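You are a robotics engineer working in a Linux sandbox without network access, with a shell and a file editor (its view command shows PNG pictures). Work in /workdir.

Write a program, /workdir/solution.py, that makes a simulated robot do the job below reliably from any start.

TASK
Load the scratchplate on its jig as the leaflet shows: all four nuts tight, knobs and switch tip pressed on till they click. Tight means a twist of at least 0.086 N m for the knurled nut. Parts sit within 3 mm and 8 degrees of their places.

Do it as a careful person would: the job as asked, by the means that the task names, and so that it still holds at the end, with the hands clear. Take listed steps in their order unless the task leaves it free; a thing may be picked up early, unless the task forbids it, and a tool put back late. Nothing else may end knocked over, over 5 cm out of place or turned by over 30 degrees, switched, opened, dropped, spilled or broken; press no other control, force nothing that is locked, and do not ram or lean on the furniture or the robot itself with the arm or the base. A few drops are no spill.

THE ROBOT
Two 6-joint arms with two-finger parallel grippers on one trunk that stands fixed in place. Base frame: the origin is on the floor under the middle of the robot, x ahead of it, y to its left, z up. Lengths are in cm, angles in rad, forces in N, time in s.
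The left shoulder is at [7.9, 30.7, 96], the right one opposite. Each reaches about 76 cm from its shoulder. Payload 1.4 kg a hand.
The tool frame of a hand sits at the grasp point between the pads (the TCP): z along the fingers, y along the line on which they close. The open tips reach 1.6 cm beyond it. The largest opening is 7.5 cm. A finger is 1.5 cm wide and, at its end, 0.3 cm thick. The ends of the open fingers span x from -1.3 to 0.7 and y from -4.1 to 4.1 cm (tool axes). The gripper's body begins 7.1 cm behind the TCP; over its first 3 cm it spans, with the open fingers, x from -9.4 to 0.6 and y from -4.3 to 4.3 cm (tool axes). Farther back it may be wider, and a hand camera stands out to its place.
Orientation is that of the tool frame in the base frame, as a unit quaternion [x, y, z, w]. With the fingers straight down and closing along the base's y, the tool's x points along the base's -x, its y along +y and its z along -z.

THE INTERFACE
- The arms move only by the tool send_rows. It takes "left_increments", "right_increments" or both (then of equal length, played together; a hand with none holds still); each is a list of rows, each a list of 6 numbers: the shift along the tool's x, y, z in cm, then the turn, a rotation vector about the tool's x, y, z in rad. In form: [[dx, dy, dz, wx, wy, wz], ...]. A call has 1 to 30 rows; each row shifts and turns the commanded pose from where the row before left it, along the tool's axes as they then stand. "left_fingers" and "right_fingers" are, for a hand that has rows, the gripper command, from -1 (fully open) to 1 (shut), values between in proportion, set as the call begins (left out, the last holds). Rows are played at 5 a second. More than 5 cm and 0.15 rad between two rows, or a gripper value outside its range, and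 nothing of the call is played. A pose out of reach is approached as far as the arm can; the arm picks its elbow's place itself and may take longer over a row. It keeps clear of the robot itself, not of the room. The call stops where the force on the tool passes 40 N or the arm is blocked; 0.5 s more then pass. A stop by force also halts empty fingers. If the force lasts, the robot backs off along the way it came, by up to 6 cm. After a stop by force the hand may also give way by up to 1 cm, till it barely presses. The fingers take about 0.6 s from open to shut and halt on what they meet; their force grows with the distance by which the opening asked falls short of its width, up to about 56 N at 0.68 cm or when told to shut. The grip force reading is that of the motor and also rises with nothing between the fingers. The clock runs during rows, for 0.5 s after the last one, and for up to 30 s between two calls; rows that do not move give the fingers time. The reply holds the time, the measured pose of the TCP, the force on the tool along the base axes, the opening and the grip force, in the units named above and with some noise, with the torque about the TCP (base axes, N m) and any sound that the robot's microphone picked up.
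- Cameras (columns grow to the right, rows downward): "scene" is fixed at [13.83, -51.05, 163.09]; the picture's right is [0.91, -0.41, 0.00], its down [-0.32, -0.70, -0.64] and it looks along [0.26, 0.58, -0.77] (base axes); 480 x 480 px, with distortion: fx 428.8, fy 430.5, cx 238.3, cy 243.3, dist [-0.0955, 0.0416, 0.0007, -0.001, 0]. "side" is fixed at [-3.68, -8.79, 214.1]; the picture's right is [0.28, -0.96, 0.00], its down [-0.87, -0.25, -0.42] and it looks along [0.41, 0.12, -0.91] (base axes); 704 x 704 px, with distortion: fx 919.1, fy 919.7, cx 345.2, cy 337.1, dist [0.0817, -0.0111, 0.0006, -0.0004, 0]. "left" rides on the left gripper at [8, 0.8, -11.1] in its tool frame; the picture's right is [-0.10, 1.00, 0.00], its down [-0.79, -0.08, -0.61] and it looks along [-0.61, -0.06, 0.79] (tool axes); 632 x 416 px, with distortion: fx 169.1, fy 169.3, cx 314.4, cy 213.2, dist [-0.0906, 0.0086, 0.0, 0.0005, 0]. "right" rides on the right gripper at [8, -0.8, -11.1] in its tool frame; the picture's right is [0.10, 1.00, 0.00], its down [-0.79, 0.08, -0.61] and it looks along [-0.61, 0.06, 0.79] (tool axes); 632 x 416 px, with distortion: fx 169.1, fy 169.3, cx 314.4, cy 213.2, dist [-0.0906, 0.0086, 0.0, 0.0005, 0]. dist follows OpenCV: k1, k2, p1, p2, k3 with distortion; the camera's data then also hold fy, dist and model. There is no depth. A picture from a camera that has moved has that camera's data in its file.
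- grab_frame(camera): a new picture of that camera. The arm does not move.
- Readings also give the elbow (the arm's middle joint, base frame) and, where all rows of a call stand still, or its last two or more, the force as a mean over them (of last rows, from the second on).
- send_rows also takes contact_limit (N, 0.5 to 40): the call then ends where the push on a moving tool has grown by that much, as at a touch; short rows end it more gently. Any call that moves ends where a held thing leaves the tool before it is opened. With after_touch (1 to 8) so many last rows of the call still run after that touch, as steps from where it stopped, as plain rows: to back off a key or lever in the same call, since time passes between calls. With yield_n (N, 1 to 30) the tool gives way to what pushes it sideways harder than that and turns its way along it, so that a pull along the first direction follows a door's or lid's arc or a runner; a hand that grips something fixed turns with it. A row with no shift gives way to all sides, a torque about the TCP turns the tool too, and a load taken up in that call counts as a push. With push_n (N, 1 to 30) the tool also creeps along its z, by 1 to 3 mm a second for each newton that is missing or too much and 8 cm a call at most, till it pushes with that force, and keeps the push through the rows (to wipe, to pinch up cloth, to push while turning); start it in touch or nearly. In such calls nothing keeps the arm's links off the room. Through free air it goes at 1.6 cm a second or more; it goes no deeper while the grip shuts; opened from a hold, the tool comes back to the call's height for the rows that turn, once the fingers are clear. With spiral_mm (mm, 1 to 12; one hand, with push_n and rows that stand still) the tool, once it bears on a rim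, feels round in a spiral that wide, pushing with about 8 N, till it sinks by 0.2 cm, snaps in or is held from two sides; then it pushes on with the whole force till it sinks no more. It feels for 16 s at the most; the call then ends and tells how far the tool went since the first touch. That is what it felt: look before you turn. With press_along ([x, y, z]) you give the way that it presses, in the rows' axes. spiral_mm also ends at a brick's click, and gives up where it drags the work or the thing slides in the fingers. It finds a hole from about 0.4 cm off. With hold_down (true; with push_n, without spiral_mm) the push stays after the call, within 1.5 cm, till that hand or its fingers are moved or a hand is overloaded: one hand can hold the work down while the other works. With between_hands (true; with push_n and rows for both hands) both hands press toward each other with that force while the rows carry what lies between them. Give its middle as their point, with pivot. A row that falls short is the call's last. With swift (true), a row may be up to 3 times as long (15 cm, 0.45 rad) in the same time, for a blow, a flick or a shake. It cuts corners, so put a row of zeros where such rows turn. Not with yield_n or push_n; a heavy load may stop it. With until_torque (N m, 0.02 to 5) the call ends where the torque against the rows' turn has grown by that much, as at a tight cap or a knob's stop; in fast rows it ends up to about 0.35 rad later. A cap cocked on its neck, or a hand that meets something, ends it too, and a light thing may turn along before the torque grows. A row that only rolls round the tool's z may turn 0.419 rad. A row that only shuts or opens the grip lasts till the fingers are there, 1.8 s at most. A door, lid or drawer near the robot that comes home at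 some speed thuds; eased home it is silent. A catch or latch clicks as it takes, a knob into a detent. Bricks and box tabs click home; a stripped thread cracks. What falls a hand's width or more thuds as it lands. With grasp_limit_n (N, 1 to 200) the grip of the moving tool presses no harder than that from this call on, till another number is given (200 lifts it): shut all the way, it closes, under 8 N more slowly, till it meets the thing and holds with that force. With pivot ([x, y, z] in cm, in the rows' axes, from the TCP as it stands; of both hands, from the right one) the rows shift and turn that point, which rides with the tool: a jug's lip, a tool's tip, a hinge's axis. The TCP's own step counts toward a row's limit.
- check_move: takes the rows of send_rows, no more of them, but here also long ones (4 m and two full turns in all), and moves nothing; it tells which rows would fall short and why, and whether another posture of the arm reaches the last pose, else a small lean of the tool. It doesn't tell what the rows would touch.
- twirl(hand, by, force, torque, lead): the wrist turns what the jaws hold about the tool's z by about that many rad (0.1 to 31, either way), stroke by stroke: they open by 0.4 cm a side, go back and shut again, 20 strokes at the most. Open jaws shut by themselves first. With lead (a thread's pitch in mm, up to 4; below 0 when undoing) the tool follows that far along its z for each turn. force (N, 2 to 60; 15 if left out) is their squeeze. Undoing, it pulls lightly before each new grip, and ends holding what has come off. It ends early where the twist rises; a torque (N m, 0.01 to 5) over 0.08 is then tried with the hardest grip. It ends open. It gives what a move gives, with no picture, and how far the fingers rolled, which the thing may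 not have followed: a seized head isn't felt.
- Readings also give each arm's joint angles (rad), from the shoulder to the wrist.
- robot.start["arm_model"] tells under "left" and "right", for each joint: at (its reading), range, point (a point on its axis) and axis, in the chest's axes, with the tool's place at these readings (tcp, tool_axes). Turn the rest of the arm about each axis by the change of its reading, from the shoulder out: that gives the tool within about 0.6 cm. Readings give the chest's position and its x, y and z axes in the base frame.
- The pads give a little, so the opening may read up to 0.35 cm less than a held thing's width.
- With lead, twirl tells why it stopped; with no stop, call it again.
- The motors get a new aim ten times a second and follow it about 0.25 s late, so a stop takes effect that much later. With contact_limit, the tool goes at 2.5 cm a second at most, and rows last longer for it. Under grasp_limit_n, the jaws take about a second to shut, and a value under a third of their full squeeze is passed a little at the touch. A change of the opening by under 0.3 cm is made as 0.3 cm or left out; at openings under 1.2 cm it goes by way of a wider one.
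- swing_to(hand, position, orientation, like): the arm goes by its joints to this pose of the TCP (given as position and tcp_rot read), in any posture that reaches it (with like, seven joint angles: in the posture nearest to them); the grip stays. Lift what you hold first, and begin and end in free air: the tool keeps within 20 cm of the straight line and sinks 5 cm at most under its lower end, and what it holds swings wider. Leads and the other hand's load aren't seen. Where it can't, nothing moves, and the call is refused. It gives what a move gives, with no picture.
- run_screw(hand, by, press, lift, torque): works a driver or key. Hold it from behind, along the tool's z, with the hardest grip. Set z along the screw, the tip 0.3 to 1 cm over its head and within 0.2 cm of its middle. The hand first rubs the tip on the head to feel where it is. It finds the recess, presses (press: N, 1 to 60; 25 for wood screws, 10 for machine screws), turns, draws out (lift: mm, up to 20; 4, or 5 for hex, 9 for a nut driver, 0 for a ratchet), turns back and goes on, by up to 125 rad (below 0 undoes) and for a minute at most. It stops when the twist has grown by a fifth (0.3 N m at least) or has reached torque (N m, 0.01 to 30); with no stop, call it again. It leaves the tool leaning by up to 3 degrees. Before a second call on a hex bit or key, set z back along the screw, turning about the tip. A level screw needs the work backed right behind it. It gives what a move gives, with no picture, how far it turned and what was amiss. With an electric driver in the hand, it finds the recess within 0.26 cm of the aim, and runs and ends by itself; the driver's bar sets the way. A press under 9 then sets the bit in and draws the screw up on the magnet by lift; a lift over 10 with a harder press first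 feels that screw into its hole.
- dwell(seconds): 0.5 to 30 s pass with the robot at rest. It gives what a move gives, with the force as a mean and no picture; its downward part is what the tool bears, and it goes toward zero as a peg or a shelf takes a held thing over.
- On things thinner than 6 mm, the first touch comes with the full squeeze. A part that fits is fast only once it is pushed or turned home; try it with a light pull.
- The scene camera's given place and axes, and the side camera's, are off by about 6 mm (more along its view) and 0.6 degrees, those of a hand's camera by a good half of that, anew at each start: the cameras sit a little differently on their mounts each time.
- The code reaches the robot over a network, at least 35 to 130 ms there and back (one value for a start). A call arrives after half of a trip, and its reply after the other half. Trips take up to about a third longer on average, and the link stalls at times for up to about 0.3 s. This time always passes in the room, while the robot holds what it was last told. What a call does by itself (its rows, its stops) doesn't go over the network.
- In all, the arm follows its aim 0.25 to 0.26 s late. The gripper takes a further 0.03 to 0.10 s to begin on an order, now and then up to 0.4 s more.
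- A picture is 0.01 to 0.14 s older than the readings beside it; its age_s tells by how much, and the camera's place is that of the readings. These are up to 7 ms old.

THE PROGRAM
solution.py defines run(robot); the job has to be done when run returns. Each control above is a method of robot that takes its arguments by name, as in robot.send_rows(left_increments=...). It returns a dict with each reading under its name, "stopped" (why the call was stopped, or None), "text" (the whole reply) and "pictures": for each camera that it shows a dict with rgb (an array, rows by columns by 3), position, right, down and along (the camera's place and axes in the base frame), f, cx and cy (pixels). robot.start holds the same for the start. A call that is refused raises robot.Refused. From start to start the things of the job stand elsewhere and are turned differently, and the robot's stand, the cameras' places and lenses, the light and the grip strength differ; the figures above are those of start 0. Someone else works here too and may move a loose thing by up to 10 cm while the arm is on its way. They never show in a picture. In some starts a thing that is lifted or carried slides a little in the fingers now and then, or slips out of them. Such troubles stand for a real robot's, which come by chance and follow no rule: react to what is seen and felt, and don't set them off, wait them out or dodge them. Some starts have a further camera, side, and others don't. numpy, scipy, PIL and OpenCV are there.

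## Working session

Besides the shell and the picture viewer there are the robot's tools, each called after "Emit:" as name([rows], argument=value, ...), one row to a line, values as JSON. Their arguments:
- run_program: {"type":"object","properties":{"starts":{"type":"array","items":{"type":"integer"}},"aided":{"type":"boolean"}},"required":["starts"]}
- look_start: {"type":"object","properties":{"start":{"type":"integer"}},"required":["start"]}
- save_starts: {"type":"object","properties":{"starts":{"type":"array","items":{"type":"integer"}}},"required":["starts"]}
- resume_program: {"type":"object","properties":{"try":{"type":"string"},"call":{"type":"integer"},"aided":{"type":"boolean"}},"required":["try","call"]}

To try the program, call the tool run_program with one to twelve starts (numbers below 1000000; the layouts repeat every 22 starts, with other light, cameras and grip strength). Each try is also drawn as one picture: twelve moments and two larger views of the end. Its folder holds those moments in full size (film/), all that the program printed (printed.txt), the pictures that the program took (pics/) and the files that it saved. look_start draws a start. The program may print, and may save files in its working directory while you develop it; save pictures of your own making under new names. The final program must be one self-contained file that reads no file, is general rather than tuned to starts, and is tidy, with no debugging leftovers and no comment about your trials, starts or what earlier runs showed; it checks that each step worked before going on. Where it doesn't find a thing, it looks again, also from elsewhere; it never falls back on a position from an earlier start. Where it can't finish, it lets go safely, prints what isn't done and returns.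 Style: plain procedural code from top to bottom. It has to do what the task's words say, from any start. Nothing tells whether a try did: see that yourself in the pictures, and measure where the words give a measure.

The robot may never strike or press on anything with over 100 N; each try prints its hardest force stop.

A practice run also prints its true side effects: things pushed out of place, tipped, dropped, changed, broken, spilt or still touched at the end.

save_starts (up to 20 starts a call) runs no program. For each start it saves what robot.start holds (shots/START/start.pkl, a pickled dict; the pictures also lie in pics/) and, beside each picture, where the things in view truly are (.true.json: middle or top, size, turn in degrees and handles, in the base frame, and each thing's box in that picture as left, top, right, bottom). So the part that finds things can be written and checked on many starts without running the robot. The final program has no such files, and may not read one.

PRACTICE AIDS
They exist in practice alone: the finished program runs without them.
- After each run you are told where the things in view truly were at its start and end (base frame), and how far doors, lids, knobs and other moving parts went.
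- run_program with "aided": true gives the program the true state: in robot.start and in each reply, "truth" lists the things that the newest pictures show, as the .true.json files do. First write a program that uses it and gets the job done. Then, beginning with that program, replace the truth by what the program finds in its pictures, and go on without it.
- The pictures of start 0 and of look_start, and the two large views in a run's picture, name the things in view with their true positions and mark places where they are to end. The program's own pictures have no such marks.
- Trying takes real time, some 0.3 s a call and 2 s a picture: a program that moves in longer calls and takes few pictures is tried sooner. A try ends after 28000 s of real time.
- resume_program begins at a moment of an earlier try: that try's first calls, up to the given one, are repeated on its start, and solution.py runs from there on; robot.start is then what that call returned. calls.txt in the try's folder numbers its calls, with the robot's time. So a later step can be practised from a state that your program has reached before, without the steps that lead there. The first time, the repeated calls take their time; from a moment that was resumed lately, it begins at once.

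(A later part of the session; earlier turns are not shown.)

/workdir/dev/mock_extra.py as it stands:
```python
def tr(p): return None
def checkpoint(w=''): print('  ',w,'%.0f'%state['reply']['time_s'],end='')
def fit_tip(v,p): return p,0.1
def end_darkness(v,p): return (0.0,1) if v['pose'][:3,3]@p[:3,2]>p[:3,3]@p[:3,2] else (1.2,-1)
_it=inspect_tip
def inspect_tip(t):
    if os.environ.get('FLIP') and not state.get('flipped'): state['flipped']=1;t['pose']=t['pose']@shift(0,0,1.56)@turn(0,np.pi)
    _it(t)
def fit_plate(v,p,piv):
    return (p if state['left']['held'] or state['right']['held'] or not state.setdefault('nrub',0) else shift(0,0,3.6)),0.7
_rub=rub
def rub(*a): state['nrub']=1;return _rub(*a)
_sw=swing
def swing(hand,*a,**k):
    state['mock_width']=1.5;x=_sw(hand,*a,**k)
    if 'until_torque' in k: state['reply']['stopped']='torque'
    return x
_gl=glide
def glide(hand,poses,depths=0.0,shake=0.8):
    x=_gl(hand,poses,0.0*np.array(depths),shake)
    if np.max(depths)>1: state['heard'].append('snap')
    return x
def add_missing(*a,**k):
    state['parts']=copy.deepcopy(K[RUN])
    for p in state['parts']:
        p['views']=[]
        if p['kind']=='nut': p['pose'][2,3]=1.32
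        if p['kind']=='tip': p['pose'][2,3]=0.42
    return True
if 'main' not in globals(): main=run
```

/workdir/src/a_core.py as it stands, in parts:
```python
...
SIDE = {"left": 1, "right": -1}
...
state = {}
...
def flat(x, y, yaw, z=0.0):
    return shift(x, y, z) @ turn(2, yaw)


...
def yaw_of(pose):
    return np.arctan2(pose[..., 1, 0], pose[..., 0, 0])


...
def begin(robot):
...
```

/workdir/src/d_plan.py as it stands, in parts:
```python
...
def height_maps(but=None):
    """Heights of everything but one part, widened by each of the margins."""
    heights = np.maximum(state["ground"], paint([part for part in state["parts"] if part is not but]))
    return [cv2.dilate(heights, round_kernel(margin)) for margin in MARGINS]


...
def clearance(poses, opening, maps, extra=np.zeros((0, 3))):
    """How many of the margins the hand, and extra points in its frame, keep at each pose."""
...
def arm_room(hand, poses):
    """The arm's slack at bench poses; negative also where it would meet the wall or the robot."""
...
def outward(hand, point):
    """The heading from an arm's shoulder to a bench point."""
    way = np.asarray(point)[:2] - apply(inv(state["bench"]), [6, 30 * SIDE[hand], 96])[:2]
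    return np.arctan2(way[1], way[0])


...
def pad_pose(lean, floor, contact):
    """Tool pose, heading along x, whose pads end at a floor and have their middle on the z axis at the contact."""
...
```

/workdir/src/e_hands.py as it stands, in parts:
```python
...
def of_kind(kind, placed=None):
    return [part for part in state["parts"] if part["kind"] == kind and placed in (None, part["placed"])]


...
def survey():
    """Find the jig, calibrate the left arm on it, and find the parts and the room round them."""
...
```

```bash
cd /workdir; cat > dev/p2.py <<'EOF'
def main(robot):
    begin(robot);survey()
    for p in state['parts']: print(p['kind'],p['pose'][:2,3].round(2),round(np.degrees(yaw_of(p['pose']))),end='; ')
    print()
    kind=os.environ['K']
    part=max(of_kind(kind),key=lambda p:p['pose'][0,3])
    state['parts']=[p for p in state['parts'] if p is part or p['kind'] in('plate','strip') and kind=='cap']
    maps=height_maps(part);mid=part['pose'][:3,3];print(mid)
    for hand in SIDE:
      print(hand,outward(hand,mid))
      for h in outward(hand,mid)+np.arange(-1.2,1.3,0.2):
        leans=np.arange(0.3,1.05,0.1)
        P=np.array([flat(*mid[:2],h)@pad_pose(l,0.5,1.0) for l in leans])
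        print(round(h,2),arm_room(hand,P).round(2),clearance(P,2.4,maps))
EOF
K=knob python3 dev/mock.py dev/p2.py 26;K=cap python3 dev/mock.py dev/p2.py 28
```

```text
== 26 [65. 23.]
plate [  0.12 -32.08] 0; cap [-19.27  -7.39] 0; cap [-24.56 -19.87] 83; cap [-12.33  -6.34] 80; pickup [-14.22   5.54] 0; pickup [-15.72  13.31] 12; pickup [-14.02   0.93] -1; jack [-10.78 -17.65] 86; pot [-15.48 -39.09] -112; pot [-18.58 -15.39] -46; knob [-21.8  -44.39] 0; knob [  3.52 -14.85] 0; strip [-20.61 -27.09] 90; nut [-20.58 -23.23] 0; nut [-20.54 -19.5 ] 0; nut [-20.65 -27.13] 0; nut [-20.63 -30.93] 0; switch [-21.35   8.81] 81; tip [-15.47 -32.58] -35; 
[  3.523 -14.855   0.   ]
left -0.3436576546806619
-1.54 [-0.85 -0.81 -0.77 -0.74 -0.71 -0.68 -0.65 -0.63] [3 2 0 0 0 0 0 0]
-1.34 [-0.83 -0.76 -0.7  -0.63 -0.58 -0.52 -0.47 -0.42] [2 0 0 0 0 0 0 0]
-1.14 [-0.8  -0.71 -0.63 -0.55 -0.47 -0.39 -0.32 -0.01] [0 0 0 0 0 0 0 0]
-0.94 [-0.78 -0.68 -0.57 -0.48 -0.38 -0.29  0.2   0.4 ] [0 0 0 0 0 0 0 0]
-0.74 [-0.77 -0.65 -0.53 -0.42 -0.32  0.16  0.42  0.58] [0 0 0 0 0 0 0 0]
-0.54 [-0.76 -0.63 -0.51 -0.39 -0.22  0.3   0.52  0.68] [0 0 0 0 0 0 0 0]
-0.34 [-0.75 -0.63 -0.5  -0.38 -0.07  0.34  0.55  0.7 ] [0 0 0 0 0 0 0 0]
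-0.14 [-0.76 -0.63 -0.51 -0.39 -0.22  0.3   0.52  0.68] [0 0 0 0 0 0 0 0]
0.06 [-0.77 -0.65 -0.53 -0.42 -0.32  0.16  0.42  0.58] [0 0 0 0 0 0 0 0]
0.26 [-0.78 -0.68 -0.57 -0.48 -0.38 -0.29  0.2   0.4 ] [0 0 0 0 0 0 0 0]
0.46 [-0.8  -0.71 -0.63 -0.55 -0.47 -0.39 -0.32 -0.01] [0 0 0 0 0 0 0 0]
0.66 [-0.83 -0.76 -0.7  -0.63 -0.58 -0.52 -0.47 -0.42] [0 0 0 0 0 0 0 0]
0.86 [-0.85 -0.81 -0.77 -0.74 -0.71 -0.68 -0.65 -0.63] [0 0 0 0 0 0 0 0]
right 0.5427980799772604
-0.66 [-1.2  -1.16 -1.12 -1.08 -1.05 -1.02 -0.99 -0.96] [0 0 0 0 0 0 0 0]
-0.46 [-1.18 -1.11 -1.04 -0.98 -0.92 -0.87 -0.81 -0.76] [0 0 0 0 0 0 0 0]
-0.26 [-1.15 -1.06 -0.98 -0.9  -0.81 -0.74 -0.67 -0.6 ] [0 0 0 0 0 0 0 0]
-0.06 [-1.13 -1.03 -0.92 -0.82 -0.73 -0.64 -0.55 -0.48] [0 0 0 0 0 0 0 0]
0.14 [-1.12 -1.   -0.88 -0.77 -0.67 -0.57 -0.47 -0.39] [0 0 0 0 0 0 0 0]
0.34 [-1.11 -0.98 -0.86 -0.74 -0.63 -0.52 -0.43 -0.34] [0 0 0 0 0 0 0 0]
0.54 [-1.1  -0.98 -0.85 -0.73 -0.62 -0.51 -0.41 -0.32] [0 0 0 0 0 0 0 0]
0.74 [-1.11 -0.98 -0.86 -0.74 -0.63 -0.52 -0.43 -0.34] [0 0 0 0 0 0 0 0]
0.94 [-1.12 -1.   -0.88 -0.77 -0.67 -0.57 -0.47 -0.39] [0 0 0 0 0 0 0 0]
1.14 [-1.13 -1.03 -0.92 -0.82 -0.73 -0.64 -0.55 -0.48] [0 0 0 0 1 1 0 0]
1.34 [-1.15 -1.06 -0.98 -0.9  -0.81 -0.74 -0.67 -0.6 ] [0 0 1 2 2 2 0 0]
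1.54 [-1.18 -1.11 -1.04 -0.98 -0.92 -0.87 -0.81 -0.76] [0 2 2 3 3 3 0 0]
1.74 [-1.2  -1.16 -1.12 -1.08 -1.05 -1.02 -0.99 -0.96] [0 1 2 2 2 2 0 0]
   calls 14 pics 13 robot 35s cpu 1s
== 28 [65. 23.]
plate [ -0.63 -32.12] 0; cap [-21.39 -12.12] 37; cap [-15.03  -5.09] 172; cap [  5.58 -15.4 ] 158; pickup [-16.77  -0.14] 4; pickup [-21.3   14.11] 77; pickup [-17.77   5.41] -3; jack [-21.13 -43.73] 158; pot [ -9.31 -15.49] 60; pot [-15.48 -21.12] 76; knob [-13.14 -35.96] 0; knob [-14.5  -41.68] 0; strip [-20.55 -27.04] 90; nut [-20.46 -19.42] 0; nut [-20.53 -23.16] 0; nut [-20.6  -30.81] 0; nut [-20.55 -27.  ] 0; switch [-14.97  11.66] -1; tip [ -4.19 -17.24] 102; 
[  5.579 -15.397   0.   ]
left -0.3422782674125048
-1.54 [-0.96 -0.92 -0.88 -0.85 -0.82 -0.79 -0.76 -0.73] [3 3 3 3 0 0 0 0]
-1.34 [-0.94 -0.87 -0.81 -0.75 -0.69 -0.63 -0.58 -0.53] [3 3 2 1 0 0 0 0]
-1.14 [-0.91 -0.82 -0.74 -0.66 -0.58 -0.5  -0.43 -0.37] [2 2 0 0 0 0 0 0]
-0.94 [-0.89 -0.79 -0.69 -0.59 -0.49 -0.4  -0.32  0.06] [2 1 0 0 0 0 0 0]
-0.74 [-0.88 -0.76 -0.65 -0.53 -0.43 -0.33  0.09  0.35] [1 0 0 0 0 0 0 0]
-0.54 [-0.87 -0.74 -0.62 -0.5  -0.39 -0.28  0.26  0.47] [0 0 0 0 0 0 0 0]
-0.34 [-0.86 -0.74 -0.61 -0.49 -0.38 -0.1   0.3   0.5 ] [0 0 0 0 0 0 0 0]
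-0.14 [-0.87 -0.74 -0.62 -0.5  -0.39 -0.28  0.26  0.47] [1 1 0 0 0 0 0 0]
0.06 [-0.88 -0.76 -0.65 -0.53 -0.43 -0.33  0.09  0.35] [2 2 2 2 0 0 0 0]
0.26 [-0.89 -0.79 -0.69 -0.59 -0.49 -0.4  -0.32  0.06] [2 2 2 2 2 0 0 0]
0.46 [-0.91 -0.82 -0.74 -0.66 -0.58 -0.5  -0.43 -0.37] [0 2 2 2 2 0 0 0]
0.66 [-0.94 -0.87 -0.81 -0.75 -0.69 -0.63 -0.58 -0.53] [0 1 2 2 2 0 0 0]
0.86 [-0.96 -0.92 -0.88 -0.85 -0.82 -0.79 -0.76 -0.73] [0 2 2 2 2 0 0 0]
right 0.5199495881346252
-0.68 [-1.28 -1.24 -1.2  -1.16 -1.13 -1.1  -1.07 -1.04] [0 0 0 0 0 0 0 0]
-0.48 [-1.25 -1.19 -1.12 -1.06 -1.   -0.94 -0.89 -0.84] [0 0 0 0 0 0 0 0]
-0.28 [-1.23 -1.14 -1.06 -0.97 -0.89 -0.82 -0.74 -0.68] [0 0 0 0 0 0 0 0]
-0.08 [-1.21 -1.1  -1.   -0.9  -0.81 -0.72 -0.63 -0.56] [1 1 0 0 0 0 0 0]
0.12 [-1.19 -1.08 -0.96 -0.85 -0.74 -0.64 -0.55 -0.47] [2 2 2 2 2 0 0 0]
0.32 [-1.18 -1.06 -0.94 -0.82 -0.71 -0.6  -0.5  -0.42] [1 2 2 2 2 0 0 0]
0.52 [-1.18 -1.05 -0.93 -0.81 -0.7  -0.59 -0.49 -0.4 ] [0 1 2 2 2 0 0 0]
0.72 [-1.18 -1.06 -0.94 -0.82 -0.71 -0.6  -0.5  -0.42] [0 1 2 2 2 0 0 0]
0.92 [-1.19 -1.08 -0.96 -0.85 -0.74 -0.64 -0.55 -0.47] [0 2 2 2 2 0 0 0]
1.12 [-1.21 -1.1  -1.   -0.9  -0.81 -0.72 -0.63 -0.56] [0 2 2 3 3 0 0 0]
1.32 [-1.23 -1.14 -1.06 -0.97 -0.89 -0.82 -0.74 -0.68] [2 3 3 3 3 0 0 0]
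1.52 [-1.25 -1.19 -1.12 -1.06 -1.   -0.94 -0.89 -0.84] [2 3 3 3 3 0 0 0]
1.72 [-1.28 -1.24 -1.2  -1.16 -1.13 -1.1  -1.07 -1.04] [2 3 3 3 3 0 0 0]
   calls 14 pics 13 robot 34s cpu 1s
```

```bash
cd /workdir; grep -l "left the tool\|DROPPED" runs/*/out.txt; for f in $(grep -l "left the tool\|DROPPED" runs/*/out.txt); do grep -B6 -A6 "left the tool\|DROPPED" $f | cut -c1-260 | head -30; done; grep -c "pick " runs/*/out.txt | tr '\n' ' '
```

```text
runs/010_start26/out.txt
runs/014_start35/out.txt
runs/015_start35/out.txt
runs/017_start35/out.txt
runs/018_start35/out.txt
[57 87s]   pressed 0 [ 0.08   0.02  -0.03  -0.001 -0.005 -0.001] refit 0.525 [ 0.092  0.013 -0.028  0.    -0.002  0.001] F [-6.4, -0.8, 1.5] (292, 325) ([2.54, 7.61], -90.0, 1, [76.2, 78.2])
[62 93s]   after 0.719 [ 0.064 -0.023 -0.094 -0.012  0.013  0.003] ([2.54, 7.61], -90.0, 0, [76.2, 78.1])
[62 93s] plan pickup left True -0.44
[66 102s] pick pickup left [-0.005  0.7   -0.   ] fit 0.692 0.483 [0.081 0.008 0.    0.    0.    0.001] (218, 245)
[68 106s]   lag [ 0.024  0.005 -0.052  0.001 -0.001 -0.002] width 1.38 1.39 30.5
[69 106s]   held 0.617 [-0.021  0.005  0.096 -0.001  0.     0.   ] (136, 184)
[70 106s]   TEXT send_rows stopped in row 9 (left hand): the held thing left the tool; the commanded pose is now the measured one
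[70 109s] left arm stopped: stopped in row 9 (left hand): the held thing left the tool; the commanded pose is now the measured one
[70 109s] TROUBLE the arm was stopped on its way
[70 109s] real 148.219
[381 692s] plan nut left True -0.2
[384 698s] pick nut left [ 0.   0.4 -0. ] fit 0.438 0.517 [-0.356 -0.059  0.    -0.    -0.    -0.   ] (55, 58)
[386 703s]   lag [-0.02  -0.002 -0.088 -0.003  0.003  0.01 ] width 1.5 1.52 29.2
[387 703s]   held 0.324 [-0.069 -0.001  0.111 -0.002  0.003  0.008] (55, 65)
[393 715s]   align [-0.132  0.029 -0.093  0.     0.005 -0.002] (97, 97)
[395 718s]   TEXT send_rows stopped in row 5 (left hand): the held thing left the tool; the commanded pose is now the measured one
[395 720s] left arm stopped: stopped in row 5 (left hand): the held thing left the tool; the commanded pose is now the measured one
[401 724s] plan nut left True -0.2
[405 734s] pick nut left [-1.571  0.4   -0.   ] fit 0.327 0.507 [-0.006  0.272 -0.    -0.     0.     0.   ] (0, 0)
[407 738s]   lag [ 0.021  0.028 -0.02  -0.004  0.001 -0.   ] width 0.0 1.52 17.5
[409 740s] plan nut left True -0.2
[413 747s] pick nut left [-1.571  0.4   -0.   ] fit 0.34 0.507 [-0.039  0.054  0.    -0.     0.    -0.   ] (0, 0)
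[415 752s]   lag [-0.008  0.042 -0.091 -0.001  0.001 -0.001] width 0.0 1.52 11.2
--
[588 1022s] turn [-0.402  0.5    0.   ] [-3.725 -9.398  4.412] [ 0.097 -0.115 -0.352 -0.006 -0.012  0.013] ('T', [-3.4, -9.6], -111.0, 6, [4.3, 4.9])
[590 1024s] turn [-0.602  0.5    0.   ] [-3.701 -9.38   4.429] [ 0.078 -0.129 -0.371 -0.005 -0.005  0.011] ('T', [-3.5, -9.6], -122.0, 6, [4.3, 4.9])
[592 1025s] turn [-0.802  0.5    0.   ] [-3.669 -9.357  4.408] [ 0.053 -0.163 -0.354 -0.006  0.002  0.017] ('T', [-3.5, -9.7], -134.0, 6, [4.3, 4.9])
[594 1026s] open ('T', [-3.6, -9.5], -133.0, 0, [4.3, 4.7])
[594 1026s] lean 0.45
[599 1035s] stroke 0 [-0.381  0.009 -0.214] 1.47 1.47 11.1 [-0.379  0.161 -0.33  -0.004  0.024  0.004] [0.03, -0.02, 0.08] ('T', [-3.7, -9.5], 150.0, 0, [4.3, 4.7])
[602 1040s]   TEXT send_rows stopped in row 12 (left hand): the held thing left the tool; the commanded pose is now the measured one
[602 1044s] left arm stopped: stopped in row 12 (left hand): the held thing left the tool; the commanded pose is now the measured one
[604 1045s] stroke 1 [-0.419 -0.021 -0.149] 1.28 0.0 0.1 [-0. -0.  0.  0. -0.  0.] [0.0, 0.01, 0.0] ('T', [-3.7, -9.5], 97.0, 0, [4.3, 4.7])
[609 1055s] stroke 2 [-0.43  -0.161 -0.161] 1.47 1.47 10.0 [-0.285  0.108 -0.22  -0.013  0.023  0.009] [-0.06, -0.07, 0.05] ('T', [-3.7, -9.5], 18.0, 0, [4.3, 4.7])
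[614 1064s] stroke 3 [-0.52  -0.171 -0.148] 1.47 1.47 11.0 [-0.531  0.23  -0.249 -0.008  0.025  0.   ] [0.0, -0.09, 0.12] ('T', [-3.7, -9.5], -60.0, 0, [4.2, 4.7])
[619 1073s] stroke 4 [-0.309 -0.085 -0.176] 1.54 1.5 4.1 [-0.174  0.198 -0.113 -0.009  0.016  0.005] [-0.02, -0.07, 0.07] ('T', [-3.7, -9.5], -130.0, 0, [4.2, 4.7])
[624 1082s] stroke 5 [-0.339 -0.117 -0.128] 1.47 1.47 10.1 [-0.245  0.201 -0.178 -0.011  0.017  0.011] [-0.02, 0.0, 0.09] ('T', [-3.7, -9.5], 155.0, 0, [4.2, 4.6])
[629 1092s] stroke 6 [-0.328 -0.111 -0.153] 1.47 1.47 11.1 [-0.199  0.214 -0.182 -0.011  0.018  0.01 ] [-0.04, -0.04, 0.05] ('T', [-3.6, -9.6], 83.0, 0, [4.2, 4.6])
[634 1102s] stroke 7 [-0.391 -0.143 -0.13 ] 1.44 1.44 9.8 [-0.258  0.107 -0.112 -0.012  0.021  0.006] [-0.1, -0.06, 0.0] ('T', [-3.7, -9.5], 8.0, 0, [4.2, 4.6])
[639 1113s] stroke 8 [-0.474 -0.154 -0.15 ] 1.31 1.28 8.7 [-0.383  0.214 -0.261 -0.006  0.027  0.004] [0.01, 0.1, 0.08] ('T', [-3.7, -9.5], -72.0, 0, [4.2, 4.6])
[677 1181s] 0.8 -0.95 1.25
[677 1181s] 0.6 0.836 -1.314
[681 1190s] [ 0.142 -0.023  0.071 -0.002 -0.008 -0.001]
[683 1200s] stroke 0 10 [-0.971  0.293 -0.847] 1.5 8.1 [-0.171  0.189 -0.387  0.     0.024  0.009] [0.03, -0.05, 0.05] -1.303
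[686 1206s] ('T', [-20.7, -19.4], -143.0, 0, [4.1, 4.5])
[687 1214s] stroke 1 10 [ 0.18  -0.118 -0.412] 1.44 13.7 [-0.241  0.072 -0.333  0.002  0.017  0.   ] [0.02, -0.02, 0.02] -1.314
[689 1220s]   TEXT send_rows stopped in row 8 (left hand): the held thing left the tool; the commanded pose is now the measured one
[689 1223s] left arm stopped: stopped in row 8 (left hand): the held thing left the tool; the commanded pose is now the measured one
[689 1223s] stroke 2 10 [-1.42   0.252 -1.582] 0.0 0.1 [-0. -0. -0.  0.  0.  0.] [0.01, -0.02, 0.01] 0.555
[692 1226s] ('T', [-20.7, -19.4], -142.0, 0, [4.1, 4.5])
[693 1235s] stroke 3 16 [ 0.052 -0.456 -0.015] 1.44 13.6 [-0.229 -0.014  0.038  0.015  0.008 -0.002] [-0.03, -0.02, 0.09] -1.317
[696 1242s] ('T', [-20.7, -19.4], -143.0, 0, [4.1, 4.5])
[697 1250s] stroke 4 16 [-1.298 -0.116 -0.735] 1.5 15.9 [-1.079  0.496 -1.012  0.03   0.042 -0.019] [0.02, 0.03, 0.08] -1.338
[698 1250s]   TEXT send_rows left hand out of reach, approached as far as the arm can: row 1 (row 1: the arm can't take that pose from this posture; short by 0.0 cm and 0.07 rad)
[698 1251s] left arm stopped: out of reach
[699 1251s]   TEXT send_rows stopped in row 9 (left hand): the held thing left the tool; the commanded pose is now the measured one
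[699 1255s] left arm stopped: stopped in row 9 (left hand): the held thing left the tool; the commanded pose is now the measured one
[699 1255s] stroke 5 16 [-0. -0.  0.] 0.0 40.5 [-0. -0.  0.  0. -0.  0.] [-0.03, -0.05, -0.07] -1.014
[702 1261s] ('T', [-20.9, -19.7], -143.0, 1, [4.8, 5.3])
[703 1261s]   TEXT send_rows stopped in row 1 (left hand): the force on the tool passed its limit at 40 N (the readings are from after the stop); the commanded pose is now the measured one
[703 1262s] left arm stopped: stopped in row 1 (left hand): the force on the tool passed its limit at 40 N (the readings are from after the stop); the commanded pose is now the measured one
[703 1262s] stroke 6 22 [-2.898  0.234 -2.595] 1.12 0.1 [-0. -0.  0.  0.  0.  0.] [0.14, 0.0, 0.0] 0.892
[704 1262s]   TEXT send_rows stopped in row 4 (left hand): the force on the tool passed its limit at 40 N (the readings are from after the stop); the commanded pose is now the measured one
[691 1223s] stroke 1 10 [ 0.094 -0.564 -0.375] 1.44 13.3 [-0.269  0.07  -0.334  0.007  0.02  -0.004] [-0.03, -0.02, 0.05] -1.27
[693 1240s] stroke 2 10 [-0.026 -0.134 -0.055] 1.54 11.6 [-0.109 -0.02  -0.004  0.001  0.007  0.011] [0.09, -0.07, 0.11] -1.249
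[695 1256s] stroke 3 10 [-0.106  0.016 -0.035] 1.5 11.1 [-0.089  0.02  -0.044  0.012  0.01   0.002] [0.05, 0.03, 0.09] -1.261
[698 1263s] ('T', [-20.7, -19.4], 113.0, 0, [4.5, 4.9])
[699 1274s] stroke 4 10 [ 0.261  0.343 -0.012] 1.5 8.9 [ 0.207 -0.249 -0.024  0.001 -0.004  0.018] [0.01, 0.02, 0.05] -1.24
[701 1291s] stroke 5 10 [-0.069  0.103 -0.002] 1.47 9.1 [ 0.037 -0.189 -0.044  0.003  0.012  0.014] [0.08, 0.08, 0.08] -1.245
[703 1297s]   TEXT send_rows stopped in row 10 (left hand): the held thing left the tool; the commanded pose is now the measured one
[703 1302s] left arm stopped: stopped in row 10 (left hand): the held thing left the tool; the commanded pose is now the measured one
[703 1302s] stroke 6 10 [-0.079 -0.217 -0.012] 0.0 12.3 [-0. -0. -0.  0.  0.  0.] [0.0, -0.05, 0.02] 0.601
[706 1305s] ('T', [-20.7, -19.4], -143.0, 0, [4.1, 4.5])
[707 1314s] stroke 7 17 [ 0.01  -0.181 -0.082] 1.47 16.0 [-0.132 -0.012 -0.101  0.009  0.014 -0.001] [0.01, -0.04, 0.08] -1.265
[710 1321s] ('T', [-20.7, -19.4], 113.0, 0, [4.5, 4.9])
[711 1331s] stroke 8 17 [ 0.054  0.049 -0.049] 1.47 12.1 [-0.056  0.023 -0.063  0.01   0.008  0.005] [0.01, 0.03, 0.09] -1.257
[714 1338s] ('T', [-20.7, -19.4], 113.0, 0, [4.5, 4.9])
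[715 1348s] stroke 9 17 [ 0.064  0.346 -0.034] 1.44 15.5 [ 0.186 -0.239 -0.044  0.002  0.019  0.023] [0.08, 0.16, 0.11] -1.232
[718 1356s] ('T', [-20.7, -19.4], -144.0, 0, [4.1, 4.5])
[719 1356s]   TEXT send_rows stopped in row 20 (left hand): the held thing left the tool; the commanded pose is now the measured one
[719 1364s] left arm stopped: stopped in row 20 (left hand): the held thing left the tool; the commanded pose is now the measured one
[719 1364s] stroke 10 17 [-0.079  0.024 -0.041] 0.0 40.2 [-0. -0.  0.  0. -0.  0.] [-0.01, 0.02, 0.06] -0.528
[722 1369s] ('T', [-20.7, -19.4], -144.0, 0, [4.1, 4.5])
[723 1369s]   TEXT send_rows stopped in row 16 (left hand): the held thing left the tool; the commanded pose is now the measured one
[723 1376s] left arm stopped: stopped in row 16 (left hand): the held thing left the tool; the commanded pose is now the measured one
[723 1376s] stroke 11 24 [-0.172 -0.2   -0.09 ] 0.0 45.5 [-0. -0.  0.  0.  0.  0.] [0.0, -0.02, 0.0] -0.056
[726 1380s] ('T', [-20.7, -19.4], -144.0, 0, [4.1, 4.5])
[727 1380s]   TEXT send_rows stopped in row 20 (left hand): the held thing left the tool; the commanded pose is now the measured one
[727 1388s] left arm stopped: stopped in row 20 (left hand): the held thing left the tool; the commanded pose is now the measured one
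[727 1388s] stroke 12 31 [ 0.025  0.134 -0.049] 0.0 45.3 [-0. -0.  0.  0. -0.  0.] [-0.01, -0.03, -0.01] -0.549
[730 1393s] ('T', [-20.7, -19.4], -144.0, 0, [4.1, 4.5])
[731 1393s]   TEXT send_rows stopped in row 25 (left hand): the held thing left the tool; the commanded pose is now the measured one
[731 1401s] left arm stopped: stopped in row 25 (left hand): the held thing left the tool; the commanded pose is now the measured one
[493 1091s]   stroke 15 0.08 1.5 13.5 [-0.152 -0.195  0.084] [0.07, -0.04, 0.08] -1.481 None
[495 1102s]   stroke 15 0.08 1.25 11.9 [-0.502  0.295 -0.116] [0.06, -0.04, 0.09] -1.501 None
[498 1108s] ([0.0, -0.0], 111.0, 0, [77.9, 78.3])
[499 1108s]   TEXT send_rows stopped in row 16 (left hand): the torque grew by the amount asked; the commanded pose is now the measured one
[499 1114s]   stroke 15 0.08 1.47 14.5 [-0. -0.  0.] [0.04, 0.07, -0.08] -0.761 stopped in row 16 (left hand): the torque grew by the amount asked; the commanded pose is now the measured one
[502 1118s] ([-0.1, -0.0], 65.0, 0, [77.9, 78.3])
[503 1118s]   TEXT send_rows stopped in row 15 (left hand): the held thing left the tool; the commanded pose is now the measured one
[503 1124s]   stroke 15 0.08 0.0 12.6 [-0. -0.  0.] [0.0, -0.05, 0.01] -0.962 stopped in row 15 (left hand): the held thing left the tool; the commanded pose is now the measured one
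[506 1128s] ([-0.1, -0.0], 17.0, 0, [77.8, 78.3])
[507 1136s]   stroke 20 0.1 1.47 18.0 [ 0.061 -0.293 -0.002] [0.04, 0.08, 0.18] -1.479 None
[510 1141s] ([-0.1, -0.0], -52.0, 0, [77.8, 78.3])
[511 1141s]   TEXT send_rows stopped in row 13 (left hand): the torque grew by the amount asked; the commanded pose is now the measured one
[511 1147s]   stroke 25 0.12 1.44 20.5 [-0. -0.  0.] [0.0, 0.1, -0.08] -0.637 stopped in row 13 (left hand): the torque grew by the amount asked; the commanded pose is now the measured one
[514 1151s] ([-0.1, -0.1], -74.0, 0, [77.8, 78.3])
[515 1151s]   TEXT send_rows stopped in row 17 (left hand): the held thing left the tool; the commanded pose is now the measured one
[515 1157s]   stroke 30 0.15 0.1 0.1 [-0. -0.  0.] [0.0, -0.06, 0.0] -1.037 stopped in row 17 (left hand): the held thing left the tool; the commanded pose is now the measured one
[518 1161s] ([0.0, -0.0], -95.0, 0, [77.8, 78.3])
[519 1161s]   TEXT send_rows stopped in row 11 (left hand): the torque grew by the amount asked; the commanded pose is now the measured one
[519 1165s]   stroke 40 0.2 1.44 36.4 [-0. -0.  0.] [0.1, 0.07, 0.0] -0.442 stopped in row 11 (left hand): the torque grew by the amount asked; the commanded pose is now the measured one
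[522 1169s] ([-0.1, -0.1], -100.0, 0, [77.8, 78.3])
[523 1169s]   TEXT send_rows stopped in row 10 (left hand): the held thing left the tool; the commanded pose is now the measured one
[523 1172s]   stroke 50 0.3 0.0 0.0 [-0. -0.  0.] [0.02, -0.07, 0.03] -0.349 stopped in row 10 (left hand): the held thing left the tool; the commanded pose is now the measured one
[526 1175s] ([-0.1, -0.1], -99.0, 0, [77.8, 78.3])
[527 1183s]   stroke 56 0.5 1.44 59.5 [-0.011 -0.038 -0.038] [0.0, 0.12, 0.45] -1.454 None
[530 1188s] ([-0.1, -0.0], -148.0, 0, [77.8, 78.3])
[531 1189s] CK
[531 1189s] plan knob left True -0.2
[534 1198s] pick knob left [-0.262  0.4   -0.   ] fit 0.587 0.791 [ 0.023  0.036 -0.     0.     0.     0.   ] (78, 90)
runs/005_start0/out.txt:0 runs/006_start0/out.txt:0 runs/006_start3/out.txt:0 runs/007_start0/out.txt:0 runs/007_start18/out.txt:0 runs/007_start3/out.txt:0 runs/008_start23/out.txt:0 runs/008_start24/out.txt:0 runs/008_start26/out.txt:0 runs/008_start27/out.txt:0 runs/008_start28/out.txt:0 runs/008_start30/out.txt:0 runs/008_start31/out.txt:0 runs/008_start32/out.txt:0 runs/008_start33/out.txt:0 runs/008_start35/out.txt:0 runs/008_start36/out.txt:0 runs/008_start43/out.txt:0 runs/009_start0/out.txt:0 runs/009_start26/out.txt:0 runs/009_start30/out.txt:0 runs/010_start0/out.txt:3 runs/010_start26/out.txt:2 runs/011_start27/out.txt:26 runs/011_start3/out.txt:13 runs/011_start30/out.txt:12 runs/011_start32/out.txt:15 runs/011_start35/out.txt:18 runs/011_start36/out.txt:13 runs/012_start35/out.txt:0 runs/013_start35/out.txt:0 runs/014_start35/out.txt:9 runs/015_start35/out.txt:0 runs/016_start35/out.txt:0 runs/017_start35/out.txt:1 runs/018_start35/out.txt:6 
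```

```bash
cd /workdir; ls runs/010_start26 runs/010_start26/film; grep -h "slid?" runs/011*/out.txt | awk '$5>$4+0.1' | cut -c1-200 | head
```

```text
runs/010_start26:
calls.txt
film
film.png
out.txt
pics
printed.txt
solution.py
state.pkl
views.pkl

runs/010_start26/film:
00_0s.png
01_4s.png
02_16s.png
03_22s.png
04_34s.png
05_39s.png
06_63s.png
07_72s.png
08_87s.png
09_93s.png
10_106s.png
11_109s.png
[329 601s]   slid? 0.478 0.589 [-0.3    0.     0.525  0.    -0.15   0.   ]
[388 721s]   slid? 0.193 0.31 [-0.3    0.     0.675 -0.     0.    -0.   ]
[239 434s]   slid? 0.251 0.402 [-0.375  0.    -0.    -0.     0.3    0.   ]
[141 266s]   slid? 0.182 0.436 [-1.5   0.   -0.45  0.   -0.15  0.  ]
[143 271s]   slid? 0.431 0.62 [ 1.05  -0.    -0.075  0.     0.15  -0.   ]
```

View /workdir/runs/010_start26/film.png

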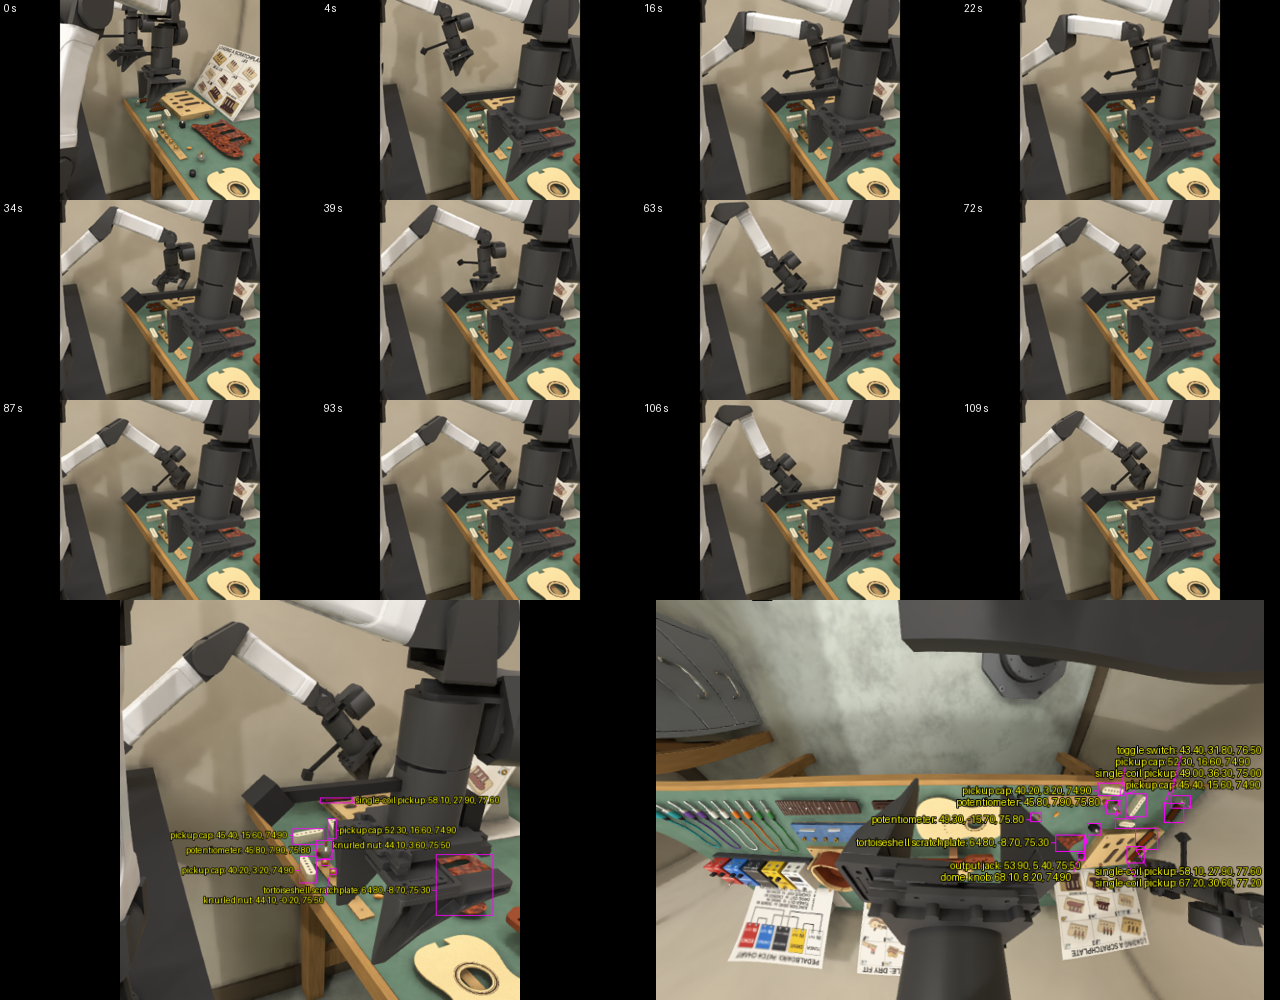

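```bash
cd /workdir; grep -h -A3 "pick .* \[.* -\?0\.[1-9][0-9 ]*\] fit" runs/011*/out.txt | cut -c1-170 | head -24; for s in 27 3 30 32 35 36; do echo == $s; tail -n 3 runs/011_start$s/out.txt | cut -c1-200; done
```

```text
[135 253s] pick cap left [0.066 0.547 0.473] fit 0.682 0.058 [ 0.037 -0.02   0.    -0.    -0.    -0.006] (223, 233)
[137 258s]   lag [-0.054 -0.206 -0.138  0.006  0.005 -0.001] width 1.96 1.84 14.8
[138 258s]   held 0.19 [-0.065  0.061  0.068  0.012 -0.005  0.017] (191, 210)
[141 266s]   slid? 0.182 0.436 [-1.5   0.   -0.45  0.   -0.15  0.  ]
--
[122 219s] pick pickup left [0.282 0.457 0.449] fit 0.731 0.409 [-0.02   0.037  0.     0.     0.    -0.005] (236, 252)
[124 223s]   lag [-0.143 -0.14  -0.274  0.008  0.009 -0.001] width 1.48 1.39 26.5
[125 223s]   held 0.275 [ 0.157  0.046 -0.07  -0.009  0.009 -0.017] (195, 219)
[128 231s]   slid? 0.598 0.6 [ 0.3    0.    -0.225 -0.     0.     0.   ]
== 27
<run_path>.Trouble: the jack could not be put in its place

[546 1002s] real 1389.15
== 3
 [ 0.     0.     0.     1.   ]] 0.339 ('T', [0.2, 0.4], -89.0, 1, [4.2, 4.8])
[347 620s] END
[347 620s] real 964.498
== 30
 [ 0.     0.     0.     1.   ]] 0.296 ('T', [0.7, 0.7], -95.0, 11, [3.1, 7.0])
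[328 610s] END
[328 610s] real 961.058
== 32
 [ 0.     0.     0.     1.   ]] 0.366 ('T', [0.2, 0.2], -90.0, 5, [3.5, 5.2])
[337 632s] END
[337 632s] real 937.702
== 35
 [ 0.     0.     0.     1.   ]] 0.604 ('T', [-0.1, 0.2], -90.0, 0, [3.6, 3.8])
[381 692s] END
[381 692s] real 1042.455
== 36
 [ 0.     0.     0.     1.   ]] 0.236 ('T', [0.4, 0.3], -89.0, 10, [3.4, 6.5])
[380 692s] END
[380 692s] real 1077.811
```

```bash
cd /workdir; grep -n "jack" runs/011_start27/out.txt | head -8 | cut -c1-170; sed -n '/pick jack/,$p' runs/011_start27/out.txt | head -32 | cut -c1-190
```

```text
133:[409 765s] plan jack left True -0.36
134:[412 772s] pick jack left [-0.503  0.6    0.   ] fit 0.533 0.556 [ 0.023  0.019  0.    -0.     0.     0.012] (99, 130)
146:[443 833s] plan jack left True -0.36
147:[446 837s] pick jack left [ 0.008  0.6   -0.   ] fit 0.482 0.633 [-0.782 -0.071  0.    -0.     0.    -0.029] (41, 181)
148:[446 837s] plan jack left True -0.36
149:[448 840s] pick jack left [-0.021  0.6    0.   ] fit 0.519 0.673 [ 0.097  0.22   0.     0.     0.    -0.008] (41, 170)
161:[479 900s] plan jack left True -0.44
162:[483 906s] pick jack left [ 0.005  0.7   -0.   ] fit 0.267 0.034 [-0.19  -0.428  0.    -0.    -0.     0.013] (134, 140)
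[412 772s] pick jack left [-0.503  0.6    0.   ] fit 0.533 0.556 [ 0.023  0.019  0.    -0.     0.     0.012] (99, 130)
[414 777s]   lag [ 0.038 -0.046 -0.151  0.002  0.002  0.001] width 1.79 1.85 27.1
[415 777s]   held 0.6 [ 0.061 -0.004  0.142  0.005  0.005  0.   ] (70, 112)
[417 781s]   slid? 0.329 0.358 [ 1.35  0.   -0.3  -0.    0.3   0.  ]
[420 786s]   align [-0.235  0.007  0.243  0.001  0.01  -0.005] (194, 206)
[423 791s]   align [-0.262 -0.003  0.23  -0.001  0.015 -0.002] (196, 207)
[426 795s]   align [-0.269  0.008  0.228  0.003  0.008  0.001] (198, 209)
[428 800s]   pressed 0.04 [-1.898  0.193  1.595 -0.01   0.078  0.007] [-5.0, 0.4, 17.6] (177, 194) ('T', [-2.0, -9.7], -89.0, 5, [2.9, 6.2])
[430 805s]   pressed 0.12 [-2.268  0.205  1.611  0.004  0.094  0.007] [-5.2, 1.3, 17.5] (173, 193) ('T', [-1.6, -9.7], -89.0, 6, [2.9, 6.2])
[432 811s]   pressed 0.2 [-2.305  0.21   1.615  0.004  0.093  0.009] [-1.6, -0.3, 18.6] (178, 196) ('T', [-1.6, -9.7], -89.0, 6, [2.9, 6.2])
[434 816s]   pressed 0.1 [-2.353  0.2    1.606 -0.002  0.095  0.008] [-2.0, -0.5, 18.8] (177, 197) ('T', [-1.6, -9.7], -89.0, 6, [2.9, 6.2])
[439 825s]   slid? 0.398 0.425 [ 0.525  0.    -0.3   -0.    -0.     0.   ]
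[443 833s] plan jack left True -0.36
[446 837s] pick jack left [ 0.008  0.6   -0.   ] fit 0.482 0.633 [-0.782 -0.071  0.    -0.     0.    -0.029] (41, 181)
[446 837s] plan jack left True -0.36
[448 840s] pick jack left [-0.021  0.6    0.   ] fit 0.519 0.673 [ 0.097  0.22   0.     0.     0.    -0.008] (41, 170)
[450 845s]   lag [-0.028 -0.006 -0.111 -0.     0.002 -0.001] width 1.81 1.85 27.3
[451 845s]   held 0.382 [-0.004  0.006  0.136 -0.004  0.003 -0.008] (31, 133)
[453 848s]   slid? 0.343 0.407 [-1.2  0.   0.6  0.  -0.  -0. ]
[456 853s]   align [-0.46  -0.058  0.268 -0.002  0.024 -0.003] (198, 208)
[459 857s]   align [-0.492 -0.05   0.253 -0.003  0.017  0.002] (195, 206)
[462 862s]   align [-0.886 -0.02   0.268 -0.001  0.03  -0.001] (195, 204)
[464 866s]   pressed 0.04 [-2.99   0.365  1.669  0.007  0.12   0.004] [-4.7, 1.6, 21.9] (168, 190) ('T', [-1.7, -9.9], -89.0, 8, [3.3, 6.7])
[466 872s]   pressed 0.12 [-3.429  0.452  1.689  0.015  0.133  0.001] [-6.4, 1.5, 21.6] (170, 189) ('T', [-1.3, -10.0], -90.0, 8, [3.3, 6.7])
[468 878s]   pressed 0.2 [-3.535  0.472  1.679  0.015  0.143  0.007] [-1.9, 1.6, 20.8] (166, 186) ('T', [-1.3, -10.0], -89.0, 9, [3.3, 6.7])
[470 883s]   pressed 0.1 [-3.555  0.492  1.695  0.021  0.143  0.004] [-3.0, 1.6, 18.0] (166, 185) ('T', [-1.2, -10.0], -90.0, 9, [3.3, 6.7])
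[475 892s]   slid? 0.486 0.502 [-0.3    0.     0.225  0.    -0.     0.   ]
[479 900s] plan jack left True -0.44
[483 906s] pick jack left [ 0.005  0.7   -0.   ] fit 0.267 0.034 [-0.19  -0.428  0.    -0.    -0.     0.013] (134, 140)
[489 912s] plan jack left True -1.64
[491 916s] pick jack left [-0.2  0.7  0. ] fit 0.298 0.412 [-0.054 -0.053 -0.    -0.     0.     0.108] (112, 120)
[493 921s]   lag [-0.    -0.028  0.06   0.001 -0.002 -0.002] width 0.0 0.91 26.7
```

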